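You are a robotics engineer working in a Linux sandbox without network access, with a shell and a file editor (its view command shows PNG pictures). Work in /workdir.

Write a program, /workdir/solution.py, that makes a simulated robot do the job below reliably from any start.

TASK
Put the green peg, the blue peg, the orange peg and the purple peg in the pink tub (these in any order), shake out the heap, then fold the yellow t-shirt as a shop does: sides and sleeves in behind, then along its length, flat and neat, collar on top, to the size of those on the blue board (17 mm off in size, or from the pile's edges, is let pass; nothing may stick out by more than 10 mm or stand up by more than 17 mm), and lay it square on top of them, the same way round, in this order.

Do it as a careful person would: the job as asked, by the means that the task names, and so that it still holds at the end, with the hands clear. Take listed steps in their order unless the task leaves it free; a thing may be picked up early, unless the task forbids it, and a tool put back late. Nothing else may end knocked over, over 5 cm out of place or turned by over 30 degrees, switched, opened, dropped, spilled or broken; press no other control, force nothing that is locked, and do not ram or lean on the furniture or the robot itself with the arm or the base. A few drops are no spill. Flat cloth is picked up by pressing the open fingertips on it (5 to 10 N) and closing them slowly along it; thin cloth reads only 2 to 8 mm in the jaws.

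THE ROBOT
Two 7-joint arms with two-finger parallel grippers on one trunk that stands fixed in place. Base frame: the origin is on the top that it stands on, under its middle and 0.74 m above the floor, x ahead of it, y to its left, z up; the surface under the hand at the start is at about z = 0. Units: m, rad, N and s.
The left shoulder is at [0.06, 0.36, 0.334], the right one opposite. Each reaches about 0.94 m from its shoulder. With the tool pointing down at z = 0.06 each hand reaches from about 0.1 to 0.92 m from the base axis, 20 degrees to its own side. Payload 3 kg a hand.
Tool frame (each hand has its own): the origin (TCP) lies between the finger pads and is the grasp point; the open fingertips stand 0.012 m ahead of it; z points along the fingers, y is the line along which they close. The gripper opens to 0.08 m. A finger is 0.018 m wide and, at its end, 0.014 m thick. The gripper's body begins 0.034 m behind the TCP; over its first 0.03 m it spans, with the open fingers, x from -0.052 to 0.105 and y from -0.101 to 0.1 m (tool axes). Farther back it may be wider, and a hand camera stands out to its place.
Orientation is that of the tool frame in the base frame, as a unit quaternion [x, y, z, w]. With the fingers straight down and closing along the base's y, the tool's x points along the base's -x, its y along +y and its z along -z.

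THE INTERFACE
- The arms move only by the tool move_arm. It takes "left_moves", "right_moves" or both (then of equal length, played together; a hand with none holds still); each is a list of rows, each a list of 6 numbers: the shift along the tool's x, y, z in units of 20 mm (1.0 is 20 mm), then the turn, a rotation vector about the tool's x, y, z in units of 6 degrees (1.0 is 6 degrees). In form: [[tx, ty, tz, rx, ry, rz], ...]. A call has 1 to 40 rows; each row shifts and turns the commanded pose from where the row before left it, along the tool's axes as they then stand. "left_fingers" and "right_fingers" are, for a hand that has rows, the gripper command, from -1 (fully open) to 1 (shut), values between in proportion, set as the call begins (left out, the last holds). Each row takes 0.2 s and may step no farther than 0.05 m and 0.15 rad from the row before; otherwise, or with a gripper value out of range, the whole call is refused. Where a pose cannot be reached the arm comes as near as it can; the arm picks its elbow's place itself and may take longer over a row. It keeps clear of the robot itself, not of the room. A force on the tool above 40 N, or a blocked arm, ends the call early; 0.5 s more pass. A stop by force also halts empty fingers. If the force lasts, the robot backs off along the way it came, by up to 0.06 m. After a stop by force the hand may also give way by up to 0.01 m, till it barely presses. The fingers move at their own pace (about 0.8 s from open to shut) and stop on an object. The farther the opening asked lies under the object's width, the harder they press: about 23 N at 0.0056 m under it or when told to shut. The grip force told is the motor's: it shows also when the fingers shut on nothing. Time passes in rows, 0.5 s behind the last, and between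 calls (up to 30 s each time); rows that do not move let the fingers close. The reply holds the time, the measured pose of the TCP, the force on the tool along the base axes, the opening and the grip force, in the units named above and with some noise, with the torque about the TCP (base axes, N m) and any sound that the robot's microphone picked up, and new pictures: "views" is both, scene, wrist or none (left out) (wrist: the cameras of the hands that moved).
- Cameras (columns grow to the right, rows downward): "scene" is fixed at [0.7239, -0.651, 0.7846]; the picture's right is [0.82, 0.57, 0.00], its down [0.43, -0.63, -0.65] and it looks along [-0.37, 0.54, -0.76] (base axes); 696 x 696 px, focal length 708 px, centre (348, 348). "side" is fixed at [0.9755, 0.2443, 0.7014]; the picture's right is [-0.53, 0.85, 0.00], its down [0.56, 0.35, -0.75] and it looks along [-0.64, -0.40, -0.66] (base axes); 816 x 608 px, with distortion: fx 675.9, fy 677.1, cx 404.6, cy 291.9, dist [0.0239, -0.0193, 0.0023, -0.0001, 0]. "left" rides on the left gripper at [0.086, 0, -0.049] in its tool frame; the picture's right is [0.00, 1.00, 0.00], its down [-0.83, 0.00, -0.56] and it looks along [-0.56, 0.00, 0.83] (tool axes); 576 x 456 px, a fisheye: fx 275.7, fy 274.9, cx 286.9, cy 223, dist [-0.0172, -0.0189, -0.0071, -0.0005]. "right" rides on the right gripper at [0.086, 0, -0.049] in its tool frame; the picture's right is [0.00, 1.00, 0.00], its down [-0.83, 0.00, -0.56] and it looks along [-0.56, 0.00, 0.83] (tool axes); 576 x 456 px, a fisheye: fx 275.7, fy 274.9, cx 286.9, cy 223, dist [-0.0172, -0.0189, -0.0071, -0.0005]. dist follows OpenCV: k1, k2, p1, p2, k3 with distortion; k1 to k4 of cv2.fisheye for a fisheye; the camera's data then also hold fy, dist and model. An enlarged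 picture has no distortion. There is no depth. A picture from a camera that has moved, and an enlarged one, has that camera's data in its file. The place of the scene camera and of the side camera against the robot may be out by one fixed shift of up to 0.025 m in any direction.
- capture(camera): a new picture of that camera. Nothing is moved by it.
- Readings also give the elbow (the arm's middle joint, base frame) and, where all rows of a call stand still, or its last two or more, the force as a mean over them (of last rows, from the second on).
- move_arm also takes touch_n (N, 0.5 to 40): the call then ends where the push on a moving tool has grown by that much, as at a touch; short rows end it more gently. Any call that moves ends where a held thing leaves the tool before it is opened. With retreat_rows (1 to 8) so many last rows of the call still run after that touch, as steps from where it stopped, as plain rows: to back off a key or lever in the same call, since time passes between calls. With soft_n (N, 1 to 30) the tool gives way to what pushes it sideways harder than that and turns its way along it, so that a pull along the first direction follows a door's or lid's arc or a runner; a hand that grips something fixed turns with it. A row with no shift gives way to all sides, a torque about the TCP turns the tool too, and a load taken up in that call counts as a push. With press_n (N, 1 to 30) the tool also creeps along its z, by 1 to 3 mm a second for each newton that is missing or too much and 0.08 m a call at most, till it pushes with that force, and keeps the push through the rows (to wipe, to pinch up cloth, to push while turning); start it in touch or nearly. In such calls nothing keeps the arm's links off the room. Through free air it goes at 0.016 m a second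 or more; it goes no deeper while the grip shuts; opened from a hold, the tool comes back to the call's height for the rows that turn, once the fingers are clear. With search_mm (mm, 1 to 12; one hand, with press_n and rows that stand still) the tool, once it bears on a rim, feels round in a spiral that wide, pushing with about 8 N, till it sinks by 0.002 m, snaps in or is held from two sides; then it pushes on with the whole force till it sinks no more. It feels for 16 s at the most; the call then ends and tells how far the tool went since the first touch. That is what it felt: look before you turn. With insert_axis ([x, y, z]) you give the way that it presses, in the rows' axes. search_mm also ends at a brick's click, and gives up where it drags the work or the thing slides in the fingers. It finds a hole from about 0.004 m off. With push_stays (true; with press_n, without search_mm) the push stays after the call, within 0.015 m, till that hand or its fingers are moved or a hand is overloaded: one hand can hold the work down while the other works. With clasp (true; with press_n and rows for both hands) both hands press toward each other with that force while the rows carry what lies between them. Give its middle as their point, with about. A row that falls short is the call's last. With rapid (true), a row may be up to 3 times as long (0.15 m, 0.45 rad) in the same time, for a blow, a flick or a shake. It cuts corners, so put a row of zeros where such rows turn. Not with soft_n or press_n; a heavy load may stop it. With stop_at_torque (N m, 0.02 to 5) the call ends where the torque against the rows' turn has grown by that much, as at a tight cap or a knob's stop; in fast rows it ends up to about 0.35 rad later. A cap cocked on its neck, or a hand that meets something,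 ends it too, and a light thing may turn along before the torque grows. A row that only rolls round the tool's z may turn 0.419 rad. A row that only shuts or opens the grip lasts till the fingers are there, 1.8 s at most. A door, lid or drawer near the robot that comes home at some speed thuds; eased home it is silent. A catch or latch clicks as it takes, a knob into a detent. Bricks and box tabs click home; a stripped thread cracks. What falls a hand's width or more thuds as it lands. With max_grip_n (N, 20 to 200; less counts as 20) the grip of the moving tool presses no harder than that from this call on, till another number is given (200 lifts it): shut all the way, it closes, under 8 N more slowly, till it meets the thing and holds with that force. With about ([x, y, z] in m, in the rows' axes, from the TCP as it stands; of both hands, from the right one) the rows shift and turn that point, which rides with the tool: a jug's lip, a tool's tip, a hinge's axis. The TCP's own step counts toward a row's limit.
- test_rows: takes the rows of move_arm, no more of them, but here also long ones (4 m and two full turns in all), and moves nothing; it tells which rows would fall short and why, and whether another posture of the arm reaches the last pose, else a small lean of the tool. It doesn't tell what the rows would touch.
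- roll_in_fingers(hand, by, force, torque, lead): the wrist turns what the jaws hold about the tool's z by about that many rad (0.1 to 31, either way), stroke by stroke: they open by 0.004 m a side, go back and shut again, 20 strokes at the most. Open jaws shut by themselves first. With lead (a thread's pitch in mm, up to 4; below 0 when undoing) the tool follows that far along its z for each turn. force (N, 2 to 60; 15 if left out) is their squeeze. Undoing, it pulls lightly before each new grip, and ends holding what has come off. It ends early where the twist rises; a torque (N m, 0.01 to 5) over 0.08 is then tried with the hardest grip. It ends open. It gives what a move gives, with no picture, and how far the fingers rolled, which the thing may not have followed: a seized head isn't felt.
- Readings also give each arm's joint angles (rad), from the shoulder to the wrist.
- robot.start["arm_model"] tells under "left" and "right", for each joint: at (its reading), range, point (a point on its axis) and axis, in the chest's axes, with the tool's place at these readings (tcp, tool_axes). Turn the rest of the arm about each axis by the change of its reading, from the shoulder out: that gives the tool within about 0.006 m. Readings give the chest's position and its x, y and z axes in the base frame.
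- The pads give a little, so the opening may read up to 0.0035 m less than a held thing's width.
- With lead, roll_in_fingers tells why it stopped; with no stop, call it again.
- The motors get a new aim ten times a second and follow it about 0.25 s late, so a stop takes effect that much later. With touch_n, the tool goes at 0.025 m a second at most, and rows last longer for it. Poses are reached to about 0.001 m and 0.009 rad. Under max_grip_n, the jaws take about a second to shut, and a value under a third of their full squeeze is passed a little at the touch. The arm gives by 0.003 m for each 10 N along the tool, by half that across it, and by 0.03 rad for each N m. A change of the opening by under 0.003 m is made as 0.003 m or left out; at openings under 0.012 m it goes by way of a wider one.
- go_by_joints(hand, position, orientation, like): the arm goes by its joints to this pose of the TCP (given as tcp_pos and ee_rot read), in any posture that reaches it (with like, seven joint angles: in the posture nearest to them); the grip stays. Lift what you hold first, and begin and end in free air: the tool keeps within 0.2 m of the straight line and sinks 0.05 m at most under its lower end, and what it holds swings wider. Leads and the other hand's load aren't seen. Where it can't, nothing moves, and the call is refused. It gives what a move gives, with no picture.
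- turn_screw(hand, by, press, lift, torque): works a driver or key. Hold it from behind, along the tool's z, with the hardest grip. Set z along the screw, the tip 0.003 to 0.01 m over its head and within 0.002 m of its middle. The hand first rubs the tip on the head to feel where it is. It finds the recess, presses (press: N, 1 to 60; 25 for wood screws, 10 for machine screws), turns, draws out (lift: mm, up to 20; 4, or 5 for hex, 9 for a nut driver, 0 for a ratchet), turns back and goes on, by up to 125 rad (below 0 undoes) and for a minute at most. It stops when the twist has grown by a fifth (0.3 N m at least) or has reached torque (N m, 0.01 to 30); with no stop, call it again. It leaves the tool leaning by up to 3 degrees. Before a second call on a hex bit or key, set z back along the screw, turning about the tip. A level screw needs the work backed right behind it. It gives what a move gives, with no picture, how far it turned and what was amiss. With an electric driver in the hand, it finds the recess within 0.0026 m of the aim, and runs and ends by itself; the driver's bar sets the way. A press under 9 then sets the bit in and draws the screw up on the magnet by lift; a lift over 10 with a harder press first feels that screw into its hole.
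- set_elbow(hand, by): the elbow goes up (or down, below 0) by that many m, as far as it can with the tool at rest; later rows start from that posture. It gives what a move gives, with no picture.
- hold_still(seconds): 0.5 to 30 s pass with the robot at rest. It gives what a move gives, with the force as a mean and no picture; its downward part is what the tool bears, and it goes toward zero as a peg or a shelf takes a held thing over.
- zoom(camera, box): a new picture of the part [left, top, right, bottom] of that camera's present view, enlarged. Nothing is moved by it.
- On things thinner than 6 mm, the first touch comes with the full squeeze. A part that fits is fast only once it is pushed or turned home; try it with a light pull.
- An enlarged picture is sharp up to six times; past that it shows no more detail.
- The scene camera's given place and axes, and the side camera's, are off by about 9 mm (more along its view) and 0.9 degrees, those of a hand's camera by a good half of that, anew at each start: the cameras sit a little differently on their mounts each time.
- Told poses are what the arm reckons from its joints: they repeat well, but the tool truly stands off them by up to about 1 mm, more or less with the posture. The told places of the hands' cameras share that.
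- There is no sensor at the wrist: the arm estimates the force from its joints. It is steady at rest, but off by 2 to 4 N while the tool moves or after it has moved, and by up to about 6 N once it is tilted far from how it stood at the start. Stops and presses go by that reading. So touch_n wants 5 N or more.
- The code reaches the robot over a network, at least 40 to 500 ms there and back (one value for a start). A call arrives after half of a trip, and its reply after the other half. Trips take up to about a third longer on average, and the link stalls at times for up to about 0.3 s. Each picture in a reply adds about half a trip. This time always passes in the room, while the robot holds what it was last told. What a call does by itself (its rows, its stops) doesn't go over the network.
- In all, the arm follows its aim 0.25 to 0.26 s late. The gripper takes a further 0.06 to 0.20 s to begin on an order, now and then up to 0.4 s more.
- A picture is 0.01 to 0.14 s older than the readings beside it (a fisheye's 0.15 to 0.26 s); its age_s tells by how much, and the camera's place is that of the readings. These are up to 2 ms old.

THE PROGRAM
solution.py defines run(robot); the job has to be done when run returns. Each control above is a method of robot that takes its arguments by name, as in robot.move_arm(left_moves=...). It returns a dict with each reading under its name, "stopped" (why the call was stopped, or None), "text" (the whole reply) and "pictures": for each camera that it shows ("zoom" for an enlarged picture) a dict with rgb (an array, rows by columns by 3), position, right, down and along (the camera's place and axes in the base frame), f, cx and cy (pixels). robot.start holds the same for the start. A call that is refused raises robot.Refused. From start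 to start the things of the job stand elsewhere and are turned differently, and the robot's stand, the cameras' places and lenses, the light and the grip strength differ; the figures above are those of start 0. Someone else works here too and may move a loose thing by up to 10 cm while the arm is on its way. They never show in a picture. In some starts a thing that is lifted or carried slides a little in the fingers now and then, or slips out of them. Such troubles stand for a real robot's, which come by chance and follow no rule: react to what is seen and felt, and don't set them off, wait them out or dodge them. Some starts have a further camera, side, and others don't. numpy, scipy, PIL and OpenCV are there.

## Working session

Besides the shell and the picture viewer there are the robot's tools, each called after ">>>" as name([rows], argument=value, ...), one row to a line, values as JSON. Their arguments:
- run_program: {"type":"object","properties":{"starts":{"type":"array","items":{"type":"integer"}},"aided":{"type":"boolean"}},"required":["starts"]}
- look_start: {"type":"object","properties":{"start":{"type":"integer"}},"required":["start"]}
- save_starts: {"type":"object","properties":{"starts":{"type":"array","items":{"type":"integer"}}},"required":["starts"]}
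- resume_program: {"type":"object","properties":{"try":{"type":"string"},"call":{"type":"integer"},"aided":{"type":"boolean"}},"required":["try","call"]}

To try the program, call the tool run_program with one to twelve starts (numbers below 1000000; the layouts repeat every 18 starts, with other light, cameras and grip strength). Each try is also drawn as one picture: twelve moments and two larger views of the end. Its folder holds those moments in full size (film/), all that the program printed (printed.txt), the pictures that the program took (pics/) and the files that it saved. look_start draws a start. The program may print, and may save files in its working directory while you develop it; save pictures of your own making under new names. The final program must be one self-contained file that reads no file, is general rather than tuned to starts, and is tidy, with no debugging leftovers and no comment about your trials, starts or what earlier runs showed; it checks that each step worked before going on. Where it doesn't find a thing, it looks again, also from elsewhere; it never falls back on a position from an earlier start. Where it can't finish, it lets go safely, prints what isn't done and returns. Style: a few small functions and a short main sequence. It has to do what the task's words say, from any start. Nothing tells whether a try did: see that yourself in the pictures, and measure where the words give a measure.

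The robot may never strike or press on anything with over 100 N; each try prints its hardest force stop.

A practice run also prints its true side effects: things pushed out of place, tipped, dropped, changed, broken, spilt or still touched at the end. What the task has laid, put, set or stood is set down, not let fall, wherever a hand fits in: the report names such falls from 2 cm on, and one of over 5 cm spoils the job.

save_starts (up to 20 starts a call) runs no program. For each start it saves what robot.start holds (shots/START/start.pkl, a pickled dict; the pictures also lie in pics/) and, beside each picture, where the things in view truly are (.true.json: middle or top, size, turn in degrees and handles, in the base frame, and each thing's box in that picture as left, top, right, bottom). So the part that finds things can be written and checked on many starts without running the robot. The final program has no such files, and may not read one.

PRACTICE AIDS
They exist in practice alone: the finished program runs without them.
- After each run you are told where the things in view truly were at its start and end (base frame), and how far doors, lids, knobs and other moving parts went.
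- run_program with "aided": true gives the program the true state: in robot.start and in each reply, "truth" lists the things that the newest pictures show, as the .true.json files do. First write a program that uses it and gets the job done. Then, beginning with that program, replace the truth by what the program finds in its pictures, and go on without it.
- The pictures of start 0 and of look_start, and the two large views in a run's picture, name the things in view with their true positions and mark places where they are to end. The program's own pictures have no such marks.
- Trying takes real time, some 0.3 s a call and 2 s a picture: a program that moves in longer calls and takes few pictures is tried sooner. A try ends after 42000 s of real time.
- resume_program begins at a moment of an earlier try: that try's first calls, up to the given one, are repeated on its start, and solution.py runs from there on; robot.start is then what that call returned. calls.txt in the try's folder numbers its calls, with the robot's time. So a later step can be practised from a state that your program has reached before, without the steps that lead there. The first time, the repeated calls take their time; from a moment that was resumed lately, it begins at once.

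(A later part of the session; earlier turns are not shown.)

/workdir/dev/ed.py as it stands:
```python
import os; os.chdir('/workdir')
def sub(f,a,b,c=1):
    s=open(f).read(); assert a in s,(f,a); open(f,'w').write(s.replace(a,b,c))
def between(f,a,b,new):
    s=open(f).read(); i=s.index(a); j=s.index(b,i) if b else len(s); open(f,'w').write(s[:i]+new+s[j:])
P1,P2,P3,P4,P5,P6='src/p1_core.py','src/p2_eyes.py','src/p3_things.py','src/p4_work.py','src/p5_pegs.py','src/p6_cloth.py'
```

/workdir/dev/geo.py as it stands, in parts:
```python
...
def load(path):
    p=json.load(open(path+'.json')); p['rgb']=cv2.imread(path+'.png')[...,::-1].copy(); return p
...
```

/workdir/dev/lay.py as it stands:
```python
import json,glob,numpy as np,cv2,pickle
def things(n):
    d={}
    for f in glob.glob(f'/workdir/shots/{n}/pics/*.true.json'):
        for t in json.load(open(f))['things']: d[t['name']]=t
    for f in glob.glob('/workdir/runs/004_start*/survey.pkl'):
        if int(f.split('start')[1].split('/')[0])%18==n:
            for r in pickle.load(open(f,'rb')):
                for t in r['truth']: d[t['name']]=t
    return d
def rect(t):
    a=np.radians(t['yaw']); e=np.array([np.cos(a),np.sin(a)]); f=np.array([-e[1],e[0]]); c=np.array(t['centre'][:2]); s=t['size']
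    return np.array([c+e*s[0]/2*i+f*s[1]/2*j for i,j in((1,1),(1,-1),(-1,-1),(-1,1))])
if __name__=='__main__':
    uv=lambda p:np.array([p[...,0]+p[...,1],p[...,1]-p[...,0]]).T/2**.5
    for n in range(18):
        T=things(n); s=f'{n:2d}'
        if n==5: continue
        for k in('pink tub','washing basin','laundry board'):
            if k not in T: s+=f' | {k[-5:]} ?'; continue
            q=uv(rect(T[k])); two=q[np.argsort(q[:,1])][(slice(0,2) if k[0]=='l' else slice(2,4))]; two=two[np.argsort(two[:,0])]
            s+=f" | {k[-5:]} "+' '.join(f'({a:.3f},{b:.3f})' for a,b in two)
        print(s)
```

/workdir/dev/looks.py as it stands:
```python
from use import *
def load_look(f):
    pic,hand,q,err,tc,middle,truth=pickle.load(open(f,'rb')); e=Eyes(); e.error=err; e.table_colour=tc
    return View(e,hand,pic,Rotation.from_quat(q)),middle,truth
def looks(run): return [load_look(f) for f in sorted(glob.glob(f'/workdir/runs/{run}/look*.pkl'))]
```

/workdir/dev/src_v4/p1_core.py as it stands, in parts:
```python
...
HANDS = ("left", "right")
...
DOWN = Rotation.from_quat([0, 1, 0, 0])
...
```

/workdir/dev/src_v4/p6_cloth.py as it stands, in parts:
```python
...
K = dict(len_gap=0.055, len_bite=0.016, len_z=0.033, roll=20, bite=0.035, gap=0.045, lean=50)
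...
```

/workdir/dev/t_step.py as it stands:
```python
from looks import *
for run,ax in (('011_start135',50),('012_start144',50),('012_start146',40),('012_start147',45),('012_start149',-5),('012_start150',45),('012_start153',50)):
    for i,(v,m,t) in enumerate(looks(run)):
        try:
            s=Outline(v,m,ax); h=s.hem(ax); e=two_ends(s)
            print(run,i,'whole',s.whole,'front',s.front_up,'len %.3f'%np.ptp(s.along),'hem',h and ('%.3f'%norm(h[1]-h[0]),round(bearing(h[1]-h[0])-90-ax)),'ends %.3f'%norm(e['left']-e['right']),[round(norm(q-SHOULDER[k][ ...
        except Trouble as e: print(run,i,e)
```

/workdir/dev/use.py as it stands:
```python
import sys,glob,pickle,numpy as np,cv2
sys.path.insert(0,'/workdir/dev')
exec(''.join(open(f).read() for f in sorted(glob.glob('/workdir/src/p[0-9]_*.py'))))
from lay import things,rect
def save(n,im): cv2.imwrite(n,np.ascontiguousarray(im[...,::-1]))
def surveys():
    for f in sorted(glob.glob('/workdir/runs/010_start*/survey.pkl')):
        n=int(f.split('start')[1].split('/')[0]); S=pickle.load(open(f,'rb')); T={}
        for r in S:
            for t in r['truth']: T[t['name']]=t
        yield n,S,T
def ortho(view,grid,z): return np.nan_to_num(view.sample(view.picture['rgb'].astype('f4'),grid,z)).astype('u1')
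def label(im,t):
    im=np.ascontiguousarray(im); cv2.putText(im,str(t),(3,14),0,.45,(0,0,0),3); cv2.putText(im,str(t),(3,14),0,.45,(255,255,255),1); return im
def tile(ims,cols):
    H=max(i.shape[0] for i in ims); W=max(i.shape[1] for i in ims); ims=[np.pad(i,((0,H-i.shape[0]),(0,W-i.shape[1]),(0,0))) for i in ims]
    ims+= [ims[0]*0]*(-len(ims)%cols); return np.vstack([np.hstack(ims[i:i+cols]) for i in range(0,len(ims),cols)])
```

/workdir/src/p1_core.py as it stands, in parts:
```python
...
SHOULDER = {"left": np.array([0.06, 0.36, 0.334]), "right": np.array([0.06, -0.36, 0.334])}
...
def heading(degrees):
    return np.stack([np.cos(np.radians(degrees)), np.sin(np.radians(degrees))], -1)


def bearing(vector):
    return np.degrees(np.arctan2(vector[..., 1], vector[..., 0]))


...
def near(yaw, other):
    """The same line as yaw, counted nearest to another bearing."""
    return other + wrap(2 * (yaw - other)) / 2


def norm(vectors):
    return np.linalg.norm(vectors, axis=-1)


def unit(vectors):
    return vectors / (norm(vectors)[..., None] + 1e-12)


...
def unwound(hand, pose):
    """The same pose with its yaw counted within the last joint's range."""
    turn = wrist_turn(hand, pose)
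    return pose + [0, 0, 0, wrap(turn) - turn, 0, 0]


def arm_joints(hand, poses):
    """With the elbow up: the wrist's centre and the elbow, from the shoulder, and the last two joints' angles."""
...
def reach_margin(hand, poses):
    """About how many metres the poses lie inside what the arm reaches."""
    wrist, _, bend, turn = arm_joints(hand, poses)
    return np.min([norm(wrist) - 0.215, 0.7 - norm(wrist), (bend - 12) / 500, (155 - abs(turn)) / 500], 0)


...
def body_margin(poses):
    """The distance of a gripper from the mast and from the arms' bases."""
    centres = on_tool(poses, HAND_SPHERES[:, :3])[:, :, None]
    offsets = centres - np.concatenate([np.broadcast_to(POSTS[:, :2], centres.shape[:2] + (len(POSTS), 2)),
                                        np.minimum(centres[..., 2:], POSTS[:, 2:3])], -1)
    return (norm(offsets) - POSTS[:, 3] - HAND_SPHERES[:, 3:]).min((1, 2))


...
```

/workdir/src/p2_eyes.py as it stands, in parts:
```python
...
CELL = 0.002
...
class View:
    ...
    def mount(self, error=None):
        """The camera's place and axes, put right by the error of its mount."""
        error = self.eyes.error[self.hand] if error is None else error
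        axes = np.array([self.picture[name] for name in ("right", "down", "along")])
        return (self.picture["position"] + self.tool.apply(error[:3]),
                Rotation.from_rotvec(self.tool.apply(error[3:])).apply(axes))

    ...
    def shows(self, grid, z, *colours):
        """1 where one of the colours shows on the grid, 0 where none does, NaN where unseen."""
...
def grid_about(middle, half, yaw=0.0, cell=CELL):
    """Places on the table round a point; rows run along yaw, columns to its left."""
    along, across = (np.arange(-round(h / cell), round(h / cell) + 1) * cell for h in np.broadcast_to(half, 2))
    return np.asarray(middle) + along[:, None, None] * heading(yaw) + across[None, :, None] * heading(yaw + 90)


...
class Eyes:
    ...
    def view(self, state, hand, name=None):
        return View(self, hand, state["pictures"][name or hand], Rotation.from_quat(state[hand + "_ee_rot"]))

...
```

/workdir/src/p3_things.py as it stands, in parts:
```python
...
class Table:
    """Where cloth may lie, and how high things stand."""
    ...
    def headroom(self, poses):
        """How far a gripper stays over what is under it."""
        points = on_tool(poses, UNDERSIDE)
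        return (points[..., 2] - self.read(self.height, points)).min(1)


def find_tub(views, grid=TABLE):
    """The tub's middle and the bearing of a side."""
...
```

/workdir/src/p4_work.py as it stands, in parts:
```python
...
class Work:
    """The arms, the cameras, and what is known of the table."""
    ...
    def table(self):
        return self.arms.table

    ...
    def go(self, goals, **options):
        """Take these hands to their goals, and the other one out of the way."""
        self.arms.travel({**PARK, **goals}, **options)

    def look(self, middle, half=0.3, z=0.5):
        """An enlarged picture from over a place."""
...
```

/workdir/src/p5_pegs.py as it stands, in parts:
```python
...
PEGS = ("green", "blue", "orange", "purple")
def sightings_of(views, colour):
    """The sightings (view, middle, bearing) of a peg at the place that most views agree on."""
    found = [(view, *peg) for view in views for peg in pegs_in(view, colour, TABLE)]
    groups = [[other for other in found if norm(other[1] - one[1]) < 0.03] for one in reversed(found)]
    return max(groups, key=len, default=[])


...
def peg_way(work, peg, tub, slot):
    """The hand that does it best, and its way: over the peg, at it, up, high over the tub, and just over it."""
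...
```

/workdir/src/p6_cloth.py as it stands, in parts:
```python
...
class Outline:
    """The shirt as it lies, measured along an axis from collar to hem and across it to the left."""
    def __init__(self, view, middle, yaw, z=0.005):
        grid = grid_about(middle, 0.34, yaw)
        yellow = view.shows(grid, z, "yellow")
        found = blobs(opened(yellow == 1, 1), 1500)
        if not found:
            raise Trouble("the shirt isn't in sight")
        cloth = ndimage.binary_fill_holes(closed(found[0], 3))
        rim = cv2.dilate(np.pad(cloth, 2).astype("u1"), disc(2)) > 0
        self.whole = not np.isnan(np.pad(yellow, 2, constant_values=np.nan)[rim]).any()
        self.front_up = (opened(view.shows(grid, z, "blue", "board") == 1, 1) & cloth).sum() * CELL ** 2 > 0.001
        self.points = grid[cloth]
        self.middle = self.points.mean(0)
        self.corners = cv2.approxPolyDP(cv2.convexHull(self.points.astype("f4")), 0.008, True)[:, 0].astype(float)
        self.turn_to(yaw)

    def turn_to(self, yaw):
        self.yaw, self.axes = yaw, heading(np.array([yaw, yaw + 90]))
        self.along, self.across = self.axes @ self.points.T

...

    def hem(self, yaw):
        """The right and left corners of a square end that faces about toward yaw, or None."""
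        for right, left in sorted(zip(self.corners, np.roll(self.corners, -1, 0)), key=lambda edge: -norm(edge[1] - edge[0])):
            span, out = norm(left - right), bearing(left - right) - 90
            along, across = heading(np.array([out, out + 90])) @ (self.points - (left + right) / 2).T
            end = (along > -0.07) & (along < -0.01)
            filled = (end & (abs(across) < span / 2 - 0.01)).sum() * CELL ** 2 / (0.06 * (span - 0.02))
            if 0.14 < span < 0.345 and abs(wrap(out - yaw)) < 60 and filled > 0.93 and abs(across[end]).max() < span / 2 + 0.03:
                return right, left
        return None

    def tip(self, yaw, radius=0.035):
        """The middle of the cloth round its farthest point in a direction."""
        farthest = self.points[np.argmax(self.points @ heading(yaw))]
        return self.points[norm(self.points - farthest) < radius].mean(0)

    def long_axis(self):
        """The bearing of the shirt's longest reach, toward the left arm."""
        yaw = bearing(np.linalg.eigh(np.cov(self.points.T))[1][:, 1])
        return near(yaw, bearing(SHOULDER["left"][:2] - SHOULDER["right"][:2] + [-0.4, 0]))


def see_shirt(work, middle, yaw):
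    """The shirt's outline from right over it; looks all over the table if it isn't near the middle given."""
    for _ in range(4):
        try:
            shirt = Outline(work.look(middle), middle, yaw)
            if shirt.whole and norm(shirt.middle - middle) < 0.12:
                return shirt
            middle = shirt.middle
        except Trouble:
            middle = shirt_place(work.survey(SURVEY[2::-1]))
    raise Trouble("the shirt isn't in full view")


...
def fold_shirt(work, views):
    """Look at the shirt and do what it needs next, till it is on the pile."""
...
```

```bash
cd /workdir; PYTHONPATH=dev python3 - <<'E'
from ed import *
between(P6,'    def hem(self, yaw):','    def tip(','''    def hem(self, yaw):
        """The right and left corners of a square end that faces about toward yaw, or None."""
        for _ in range(3):
            right, left = (self.points[np.argmax(self.points @ heading(yaw + turn))] for turn in (-45, 45))
            span, yaw = norm(left - right), bearing(left - right) - 90
        along, across = heading(np.array([yaw, yaw + 90])) @ (self.points - (left + right) / 2).T
        end = (along > -0.07) & (along < -0.01)
        filled = (end & (abs(across) < span / 2 - 0.01)).sum() * CELL ** 2 / (0.06 * (span - 0.02))
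        square = filled > 0.9 and along.max() < 0.025 and abs(across[end]).max() < span / 2 + 0.03
        return (right, left) if square and 0.14 < span < 0.345 else None

''')
sub(P6,'''        self.corners = cv2.approxPolyDP(cv2.convexHull(self.points.astype("f4")), 0.008, True)[:, 0].astype(float)
''','')
between(P6,'    def long_axis(self):','def see_shirt','''    def long_axis(self):
        """The bearing of the shirt's long axis, toward the left arm."""
        yaw = bearing(np.linalg.eigh(np.cov(self.points.T))[1][:, 1])
        return near(yaw, bearing(SHOULDER["left"][:2] - self.middle) + 10)


''')
E
cd dev; python3 t_step.py | sed 's/np.float64//g'
```

```text
011_start135 0 whole True front False len 0.218 hem None ends 0.215 [(0.96), (0.57)] ax 190 pull_out
011_start135 1 whole True front False len 0.208 hem None ends 0.351 [(0.72), (0.56)] ax 133 spread
011_start135 2 whole True front True len 0.324 hem ('0.299', 12) ends 0.451 [(0.36), (0.46)] ax 144 lay_flat
011_start135 3 whole True front True len 0.448 hem ('0.302', 2) ends 0.452 [(0.38), (0.26)] ax 51 fold_first_side
011_start135 4 whole True front True len 0.446 hem ('0.236', 0) ends 0.414 [(0.6), (0.25)] ax 50 fold_second_side
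011_start135 5 whole True front True len 0.450 hem ('0.200', -4) ends 0.436 [(0.56), (0.66)] ax 225 stack
012_start144 0 whole True front False len 0.196 hem None ends 0.218 [(0.89), (0.54)] ax 171 pull_out
012_start146 0 whole True front False len 0.224 hem None ends 0.216 [(0.94), (0.59)] ax 182 pull_out
012_start146 1 whole True front False len 0.202 hem None ends 0.365 [(0.7), (0.57)] ax 128 spread
012_start146 2 whole True front True len 0.314 hem ('0.312', 13) ends 0.415 [(0.41), (0.43)] ax 125 lay_flat
012_start147 0 whole True front False len 0.206 hem None ends 0.213 [(1.01), (0.57)] ax 177 pull_out
012_start147 1 whole True front False len 0.214 hem None ends 0.368 [(0.75), (0.55)] ax 123 spread
012_start147 2 whole True front True len 0.308 hem ('0.310', 13) ends 0.370 [(0.4), (0.41)] ax 139 lay_flat
012_start149 0 whole True front False len 0.214 hem None ends 0.213 [(0.45), (0.23)] ax 132 pull_out
012_start149 1 whole True front False len 0.204 hem None ends 0.363 [(0.36), (0.21)] ax 77 spread
012_start149 2 whole True front True len 0.326 hem ('0.297', 12) ends 0.369 [(0.3), (0.51)] ax 87 lay_flat
012_start150 0 whole True front False len 0.202 hem None ends 0.214 [(0.94), (0.6)] ax 174 pull_out
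012_start150 1 whole True front False len 0.198 hem None ends 0.393 [(0.68), (0.57)] ax 127 spread
012_start150 2 whole True front True len 0.298 hem ('0.310', 9) ends 0.387 [(0.35), (0.43)] ax 138 lay_flat
012_start153 0 whole True front False len 0.220 hem None ends 0.215 [(0.96), (0.57)] ax 189 pull_out
012_start153 1 whole True front False len 0.206 hem None ends 0.353 [(0.71), (0.56)] ax 132 spread
012_start153 2 whole True front True len 0.308 hem ('0.313', 10) ends 0.377 [(0.38), (0.46)] ax 142 lay_flat
012_start153 3 whole True front True len 0.450 hem ('0.304', 2) ends 0.451 [(0.67), (0.24)] ax 50 fold_first_side
012_start153 4 whole True front True len 0.444 hem ('0.254', 3) ends 0.423 [(0.45), (0.26)] ax 54 fold_second_side
012_start153 5 whole True front True len 0.442 hem ('0.160', -1) ends 0.423 [(0.44), (0.26)] ax 54 stack
012_start153 6 the shirt isn't in sight
012_start153 7 whole True front True len 0.234 hem ('0.160', 4) ends 0.237 [(0.53), (0.46)] ax 208 pull_out
012_start153 8 whole True front True len 0.280 hem None ends 0.244 [(0.19), (0.77)] ax 219 pull_out
```

View /workdir/dev/v/a.jpg

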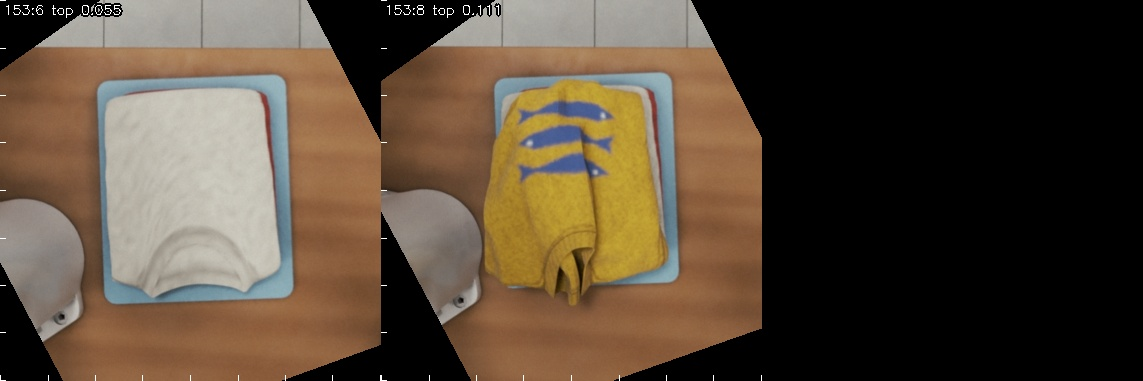

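```bash
cd /workdir; cat > dev/dry.py <<'E'
import use,time,traceback
from use import *
class Robot:
    class Refused(Exception): pass
    def __init__(s,start): s.start=s.r=dict(start); s.n=0; s.t=0
    def move_arm(s,**k):
        s.n+=1; r=s.r=dict(s.r); r['text']=''; r['stopped']='touch' if 'touch_n' in k else None; m=3 if k.get('rapid') else 1
        L=[len(k[h+'_moves']) for h in HANDS if h+'_moves' in k]; assert len(set(L))==1 and 1<=L[0]<=40,L
        for h in HANDS:
            p,R=np.array(r[h+'_tcp_pos']),Rotation.from_quat(r[h+'_ee_rot']); bad=None
            for i,row in enumerate(k.get(h+'_moves',[])[:(2 if 'touch_n' in k and len(L)==2 else 40)]):
                t,w=np.array(row[:3])*0.02,np.radians(np.array(row[3:])*6)
                assert norm(t)<=0.05*m and norm(w)<=0.15*m,('step',s.n,h,i,t,w)
                p=p+R.apply(t); R=R*Rotation.from_rotvec(w); q=unwound(h,np.r_[p,(R*DOWN.inv()).as_euler('ZYX',degrees=True)])[None]
                mm=[reach_margin(h,q)[0]+0.008,body_margin(q)[0]+0.005,s.work.table.headroom(q)[0]+0.002]
                if min(mm)<0 and (bad is None or min(mm)<bad[0]): bad=(round(min(mm),3),['reach','body','head'][int(np.argmin(mm))],i,q[0].round(2).tolist())
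            if bad: print('   !!',s.n,[f.name for f in traceback.extract_stack()][-5:-2],h,bad)
            r[h+'_tcp_pos']=p; r[h+'_ee_rot']=R.as_quat(); r[h+'_elbow']=[0,0,1]
            if h+'_fingers' in k: r[h+'_finger_gap']=max(0.004,0.04*(1-k[h+'_fingers'])); r[h+'_grip_force']=30*(k[h+'_fingers']==1)
        s.t+=0.2*L[0]+0.8; return r
    def test_rows(s,**k):
        assert all(len(v)<=40 and norm(np.array(v)[:,:3]).sum()*0.02<4 for v in k.values()); return {'text':''}
    def zoom(s,**k): return {'pictures':{'zoom':s.r['pictures']['left']}}
def poly(P,origin,yaw):
    P=np.array(P); g=grid_about([0,0],0.5,0); m=np.zeros(g.shape[:2],'u1')
    cv2.fillPoly(m,[((P-g[0,0])/CELL)[:,::-1].round().astype('i4')],1); return origin+g[m>0]@heading(np.array([yaw,yaw+90]))
sym=lambda H:H+[(a,-c) for a,c in H[::-1]]
half=[(0,.156),(-.26,.156),(-.27,.2),(-.33,.2),(-.39,.125),(-.446,.055)]; cut=[(0,.092),(-.42,.092),(-.446,.055)]
only=[int(a) for a in sys.argv[1:] if a.isdigit()]; verbose='v' in sys.argv
for a in sys.argv[1:]:
    if '=' in a: K[a.split('=')[0]]=eval(a.split('=')[1])
plan=Work.approach; look=Work.look; cs=choose_site; PileReal=Pile
for n,S,T in surveys():
    if only and n%18 not in only: continue
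    rb=Robot(S[-1]); w=rb.work=Work(rb); V=[w.eyes.view(r,h) for r in S for h in HANDS]; st=dict(k=-1,t=time.time())
    def best_view(middle): g=grid_about(middle,0.15,0,0.01); return min(V,key=lambda v:np.isnan(v.shows(g,0,'table')).mean()*5+norm(v.mount()[0][:2]-middle))
    def lk(s,middle,*a): look(s,middle,*a); return best_view(middle)
    def site(t): st['site']=cs(t); return st['site']
    def see(work,middle,yaw):
        work.look(middle); k=st['k']=st['k']+1; hem,ax,_=st['site']; st['t']=time.time()
        if k==0: st['heap']=Outline(best_view(middle),middle,yaw); return st['heap']
        s=Outline.__new__(Outline); s.front_up=True; W=st['ways']
        if k==1:
            far=st['heap'].tip(st['heap'].long_axis()+180); L=norm(middle-far)+0.015
            s.points=poly([(L,.02),(L,-.02),(0,-.1),(-L,-.03),(-L,.03),(0,.1)],middle,bearing(middle-far))
        elif k==2: s.points=poly(sym([(0,.154),(-.25,.156),(-.27,.2),(-.3,.2)]),hem-0.05*heading(ax)+0.03*heading(ax+90)*K.get('off',1),ax+11)
        elif k==3: s.points=poly(sym(half),hem,ax)
        else:
            d=W['left'][-2][:2]-W['left'][1][:2]
            if k==4: st['side']=np.sign(d@heading(ax+90)); st['shift']=d-0.04*unit(d)
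            s.points=poly((cut+[(a,-c) for a,c in half[::-1]] if k==4 else sym(cut))*np.array([1,st['side']]),hem+st['shift'],ax)
        s.middle=s.points.mean(0); s.turn_to(yaw); return s
    def pl(s,plans,opening):
        seen=[]
        def gen():
            for p in plans: seen.append(p); yield p
        W=st['ways']=plan(s,gen(),opening); p=[p for p in seen if p.ways is W][0]; name=sys._getframe(2).f_code.co_name
        if verbose or p.lack>0.002 or name=='stack': print('  ',name,'#%d lack %.3f cost %.0f t %.1f'%(len(seen),p.lack,p.cost,time.time()-st['t']),{h[0]:[tuple((q[3:].round().astype(int)).tolist()) for q in (W[h] if verbose else W[h][[1,3,6,9]] if name=='stack' else W[h][1:2])] for h in W})
        return W
    Work.look=lk; Work.approach=pl; use.see_shirt=see; use.choose_site=site; use.Pile=lambda views,before=None: before or PileReal(views)
    w.arms.table=Table(V); tub=find_tub(V)
    print(n%18,[(lambda r:(r[0][0],r[1][1,3:].round().tolist(),r[1][4,4:].round().tolist()))(peg_way(w,sightings_of(V,c)[0][1:],tub,i)) for i,c in enumerate(PEGS)] if 'p' in sys.argv else '')
    if 'p' in sys.argv: continue
    K['rounds']=6; fold_shirt(w,V)
    try: w.go({})
    except Trouble as e: print('   END',e)
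    print('   calls',rb.n,'time %.0f'%rb.t)
E
cd dev; rm synth.py; (time python3 dry.py 0 1 2 3 4 5 > o1.txt 2>&1) 2>&1 | grep real & python3 dry.py 6 7 8 9 11 12 > o2.txt 2>&1; wait; cat o1.txt o2.txt | sed 's/np.float64//g'
```

```text
real	7m7.547s
0 
   !! 5 ['pull_out', 'lay_down', 'follow'] right ((-0.007), 'reach', 0, [0.36, -0.51, 0.03, -7.53, -1.71, 4.02])
   !! 40 ['ready', 'go', 'travel'] left ((-0.01), 'reach', 23, [0.33, 0.04, 0.16, -48.54, -21.56, -0.4])
   stack #1 lack 0.000 cost 27 t 3.3 {'l': [(-52, -13, 0), (-48, -10, 0), (-49, 33, -47), (-46, 18, -47)], 'r': [(130, -18, 0), (129, -24, -3), (131, -31, -14), (133, -24, -9)]}
   !! 43 ['fold_shirt', 'stack', 'follow'] left ((-0.006), 'reach', 3, [0.32, 0.01, 0.15, -49.58, -17.2, 0.4])
   calls 47 time 156
1 
   !! 3 ['pull_out', 'pinch', 'follow'] right ((-0.006), 'reach', 2, [0.39, -0.47, 0.06, -19.48, -1.87, -0.3])
   !! 5 ['pull_out', 'lay_down', 'follow'] right ((-0.014), 'reach', 0, [0.39, -0.47, 0.03, -19.41, -0.74, 0.77])
   fold_first_side #4 lack 0.004 cost 48 t 37.9 {'l': [(40, 0, 0)], 'r': [(220, -1, 0)]}
   !! 28 ['fold_first_side', 'pinch', 'follow'] right ((-0.011), 'reach', 2, [0.2, -0.14, 0.04, 219.95, -0.91, -0.01])
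   !! 30 ['fold_first_side', 'lay_down', 'follow'] right ((-0.008), 'reach', 0, [0.2, -0.14, 0.02, 218.45, -6.33, -0.7])
   !! 40 ['ready', 'go', 'travel'] left ((-0.012), 'reach', 18, [0.38, 0.05, 0.17, -44.91, -22.71, 0.82])
   stack #12 lack 0.003 cost 208 t 37.4 {'l': [(-50, -18, 0), (-46, -9, -1), (-42, 50, -63), (-37, 29, -56)], 'r': [(130, -21, 0), (130, -29, -4), (147, -72, -24), (142, -47, -23)]}
   !! 43 ['fold_shirt', 'stack', 'follow'] left ((-0.005), 'reach', 3, [0.35, -0.03, 0.15, -48.87, -18.61, 0.26])
   calls 47 time 161
2 
   fold_first_side #4 lack 0.003 cost 35 t 57.4 {'l': [(-145, 0, 0)], 'r': [(35, 0, 0)]}
   !! 28 ['fold_first_side', 'pinch', 'follow'] right ((-0.01), 'reach', 2, [0.21, -0.14, 0.04, 34.99, 0.19, -0.03])
   !! 30 ['fold_first_side', 'lay_down', 'follow'] right ((-0.003), 'reach', 0, [0.21, -0.14, 0.03, 34.81, 5.59, -5.13])
   !! 40 ['ready', 'go', 'travel'] left ((-0.008), 'reach', 18, [0.39, 0.05, 0.17, -49.43, -22.63, 0.37])
   stack #1 lack 0.000 cost 1 t 6.6 {'l': [(-55, -18, 0), (-54, -10, -1), (-54, 42, -44), (-55, 21, -48)], 'r': [(125, -18, 0), (123, -22, -1), (124, -33, -13), (125, -27, -11)]}
   !! 43 ['fold_shirt', 'stack', 'follow'] left ((-0.007), 'reach', 3, [0.36, -0.03, 0.15, -54.42, -18.76, 0.33])
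   calls 47 time 158
3 
   !! 40 ['ready', 'go', 'travel'] left ((-0.01), 'reach', 16, [0.34, 0.03, 0.16, -42.69, -22.12, -1.79])
   stack #4 lack 0.000 cost 29 t 4.3 {'l': [(-44, -19, 0), (-45, -10, 1), (-67, 28, -59), (-60, 18, -51)], 'r': [(136, -18, 0), (135, -29, -1), (102, -38, 2), (115, -29, -11)]}
Looking again: the arms would meet.
   !! 45 ['fold_shirt', 'let_go', 'follow'] left ((-0.005), 'reach', 2, [0.32, -0.01, 0.15, -44.46, -19.3, 0.0])
   !! 47 ['<module>', 'go', 'travel'] left ((-0.005), 'reach', 1, [0.34, 0.03, 0.16, -41.99, -18.23, 0.0])
   calls 47 time 153
4 
   !! 28 ['fold_first_side', 'pinch', 'follow'] right ((-0.003), 'reach', 2, [0.33, -0.28, 0.04, 45.0, -3.73, -0.0])
   stack #6 lack 0.006 cost 165 t 9.9 {'l': [(-45, -26, 0), (-43, -12, 2), (-65, 31, -55), (-60, 17, -47)], 'r': [(135, 3, 0), (135, -19, -1), (116, -29, -5), (120, -24, -8)]}
   !! 43 ['fold_shirt', 'stack', 'follow'] left ((-0.001), 'reach', 4, [0.36, -0.05, 0.15, -43.89, -21.38, 3.33])
   calls 47 time 161
5 
Looking again: the arms would meet.
Looking again: the arms would meet.
Looking again: the arms would meet.
Looking again: the arms would meet.
Looking again: the arms would meet.
Looking again: the arms would meet.
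   calls 7 time 16
6 
   !! 28 ['fold_first_side', 'pinch', 'follow'] right ((-0.018), 'reach', 3, [0.2, -0.13, 0.04, 40.0, -6.2, 0.0])
   !! 40 ['ready', 'go', 'travel'] left ((-0.01), 'reach', 22, [0.36, 0.06, 0.16, -46.04, -21.12, -0.49])
   stack #5 lack 0.000 cost 12 t 10.0 {'l': [(-51, -15, 0), (-47, -10, 2), (-43, 18, -56), (-42, 14, -52)], 'r': [(130, -23, 0), (128, -30, 0), (136, -27, -12), (136, -27, -12)]}
   !! 43 ['fold_shirt', 'stack', 'follow'] left ((-0.006), 'reach', 3, [0.33, 0.0, 0.15, -49.11, -17.57, 0.77])
   calls 47 time 161
7 
   !! 40 ['ready', 'go', 'travel'] left ((-0.012), 'reach', 22, [0.36, 0.05, 0.16, -45.92, -21.74, -0.65])
   stack #1 lack 0.000 cost 1 t 5.8 {'l': [(-50, -16, 0), (-50, -10, 2), (-51, 30, -42), (-48, 19, -45)], 'r': [(130, -18, 0), (130, -20, -2), (130, -34, -18), (132, -26, -10)]}
   !! 43 ['fold_shirt', 'stack', 'follow'] left ((-0.006), 'reach', 3, [0.34, -0.01, 0.15, -49.97, -17.91, 0.36])
   calls 47 time 165
8 
   !! 5 ['pull_out', 'lay_down', 'follow'] right ((-0.011), 'reach', 11, [0.35, -0.36, 0.05, 111.72, -1.75, -1.63])
   !! 6 ['pull_out', 'lay_down', 'follow'] right ((-0.013), 'reach', 7, [0.33, -0.3, 0.05, 111.1, 5.48, -6.07])
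   !! 40 ['ready', 'go', 'travel'] left ((-0.01), 'reach', 16, [0.35, 0.02, 0.16, -47.4, -22.49, -1.13])
   stack #1 lack 0.000 cost 3 t 10.3 {'l': [(-50, -18, 0), (-50, -10, 0), (-71, 33, -57), (-64, 22, -47)], 'r': [(130, -18, 0), (130, -21, 1), (107, -31, 0), (114, -27, -7)]}
   !! 43 ['fold_shirt', 'stack', 'follow'] left ((-0.006), 'reach', 3, [0.33, -0.02, 0.15, -50.2, -17.89, -0.72])
   calls 47 time 160
9 
   pull_out #3 lack 0.011 cost 325 t 0.4 {'r': [(10, 7, 0)]}
   !! 5 ['pull_out', 'lay_down', 'follow'] right ((-0.003), 'reach', 12, [0.35, -0.32, 0.04, -55.52, -0.11, 3.31])
   !! 6 ['pull_out', 'lay_down', 'follow'] right ((-0.014), 'reach', 7, [0.32, -0.28, 0.05, -55.7, -0.51, 0.64])
   fold_first_side #4 lack 0.004 cost 85 t 59.9 {'l': [(45, 4, 0)], 'r': [(45, 1, 0)]}
   !! 28 ['fold_first_side', 'pinch', 'follow'] right ((-0.011), 'reach', 2, [0.19, -0.13, 0.04, 44.95, 0.97, -0.0])
   !! 30 ['fold_first_side', 'lay_down', 'follow'] right ((-0.003), 'reach', 0, [0.19, -0.13, 0.03, 44.86, 7.73, 0.6])
   fold_second_side #4 lack 0.004 cost 71 t 3.1 {'l': [(-135, 0, 0)], 'r': [(45, 1, 0)]}
   !! 34 ['fold_second_side', 'pinch', 'follow'] right ((-0.011), 'reach', 1, [0.3, -0.25, 0.04, 45.14, 0.74, 0.03])
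   !! 36 ['fold_second_side', 'lay_down', 'follow'] right ((-0.002), 'reach', 0, [0.29, -0.24, 0.03, 45.06, 7.65, -2.02])
   !! 40 ['ready', 'go', 'travel'] left ((-0.01), 'reach', 21, [0.36, 0.09, 0.17, -39.45, -19.93, -0.78])
   stack #1 lack 0.000 cost 3 t 4.1 {'l': [(-45, -20, 0), (-38, -13, 3), (-48, 48, -53), (-43, 21, -48)], 'r': [(135, -18, 0), (134, -25, -4), (136, -41, -11), (137, -26, -9)]}
   !! 43 ['fold_shirt', 'stack', 'follow'] left ((-0.002), 'reach', 3, [0.32, 0.0, 0.15, -42.31, -18.78, 1.77])
   calls 47 time 154
11 
   stack #12 lack 0.003 cost 197 t 8.7 {'l': [(-230, 40, 0), (-205, 40, -7), (-224, -52, 73), (-186, -43, 25)], 'r': [(-50, 40, 0), (-53, 62, 12), (-19, 69, 8), (-31, 69, 18)]}
Looking again: the arms would meet.
   calls 47 time 149
12 
   lay_flat #4 lack 0.005 cost 83 t 6.0 {'l': [(-38, 43, 0)], 'r': [(-34, 37, 0)]}
   !! 40 ['ready', 'go', 'travel'] left ((-0.008), 'reach', 18, [0.36, 0.05, 0.17, -41.25, -22.02, -0.19])
   stack #5 lack 0.000 cost 1 t 14.7 {'l': [(-45, -18, 0), (-43, -13, 6), (-50, 24, -51), (-47, 15, -50)], 'r': [(135, -21, 0), (135, -26, 0), (129, -33, -17), (130, -28, -14)]}
Looking again: the arms would meet.
   !! 45 ['fold_shirt', 'let_go', 'follow'] left ((-0.006), 'reach', 1, [0.32, -0.02, 0.1, -45.01, -17.74, 0.0])
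   !! 47 ['<module>', 'go', 'travel'] left ((-0.004), 'reach', 0, [0.32, -0.02, 0.15, -45.01, -17.74, 0.0])
   calls 47 time 151
```

```bash
cd /workdir/dev; python3 - <<'E'
from use import *
for h,p in (('right',[0.2,-0.14,0.04,219.95,-0.91,0]),('right',[0.2,-0.14,0.0125,219.95,-0.91,0]),('right',[0.2,-0.14,0.1,219.95,-0.91,0]),('right',[0.2,-0.13,0.04,40,-6.2,0]),('right',[0.2039,-0.1465,0.0153,52,5,0]),('left',[0.33,0.04,0.16,-48.5,-21.5,0]),('left',[0.3268,-0.0077,0.1271,-36,-22,0]),('right',[0.39,-0.47,0.03,-19.4,-0.7,0.8]),('right',[0.32,-0.28,0.05,-55.7,-0.5,0.6]),('right',[0.33,-0.3,0.05,111.1,5.5,-6])):
    w,e,b,t=arm_joints(h,np.array([p],float)); print(h,p,'wrist %.3f bend %.1f turn %.0f'%(norm(w)[0],b[0],t[0]),(e+SHOULDER[h]).round(2),reach_margin(h,np.array([p],float)).round(3))
E
cat t_arm.py | head -40; python3 -c "
import pickle
s=pickle.load(open('/workdir/shots/0/start.pkl','rb'))
for j in s['arm_model']['right']['joints'] if 'joints' in s['arm_model']['right'] else s['arm_model']['right']: print(j)"
```

```text
right [0.2, -0.14, 0.04, 219.95, -0.91, 0] wrist 0.196 bend 3.3 turn 118 [[ 0.13 -0.26  0.64]] [-0.019]
right [0.2, -0.14, 0.0125, 219.95, -0.91, 0] wrist 0.209 bend 10.2 turn 119 [[ 0.15 -0.22  0.61]] [-0.006]
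right [0.2, -0.14, 0.1, 219.95, -0.91, 0] wrist 0.178 bend 15.0 turn 118 [[ 0.06 -0.36  0.66]] [-0.037]
right [0.2, -0.13, 0.04, 40, -6.2, 0] wrist 0.190 bend 14.4 turn -79 [[ 0.14 -0.25  0.63]] [-0.025]
right [0.2039, -0.1465, 0.0153, 52, 5, 0] wrist 0.215 bend 2.6 turn -49 [[ 0.15 -0.23  0.62]] [-0.019]
left [0.33, 0.04, 0.16, -48.5, -21.5, 0] wrist 0.262 bend 2.5 turn 45 [[0.1  0.32 0.66]] [-0.019]
left [0.3268, -0.0077, 0.1271, -36, -22, 0] wrist 0.304 bend 8.6 turn 79 [[0.13 0.26 0.64]] [-0.007]
right [0.39, -0.47, 0.03, -19.4, -0.7, 0.8] wrist 0.275 bend 1.3 turn -45 [[ 0.21 -0.41  0.62]] [-0.021]
right [0.32, -0.28, 0.05, -55.7, -0.5, 0.6] wrist 0.198 bend 2.2 turn -117 [[ 0.16 -0.33  0.64]] [-0.02]
right [0.33, -0.3, 0.05, 111.1, 5.5, -6] wrist 0.196 bend 11.8 turn 26 [[ 0.18 -0.35  0.64]] [-0.019]
from use import *
for n,S,T in surveys():
    if n not in (108,111): continue
    for r in S:
        a=Arms(type('R',(),{'start':r}))
        for h in HANDS:
            p=a.pose(h)[None]; w,e,b,t=arm_joints(h,p); q=r[h+'_joint angles']
            print(h,p[0].round(2),'elbow err',np.round(e[0]+SHOULDER[h]-r[h+'_elbow'],3),'bend %.0f/%.0f'%(b[0],np.degrees(q[5])),'turn %.0f (%.0f) q7 %.0f'%(t[0],wrist_turn(h,p)[0],np.degrees(q[6])+45))
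at
range
point
axis
slides
tcp
tool_axes
```

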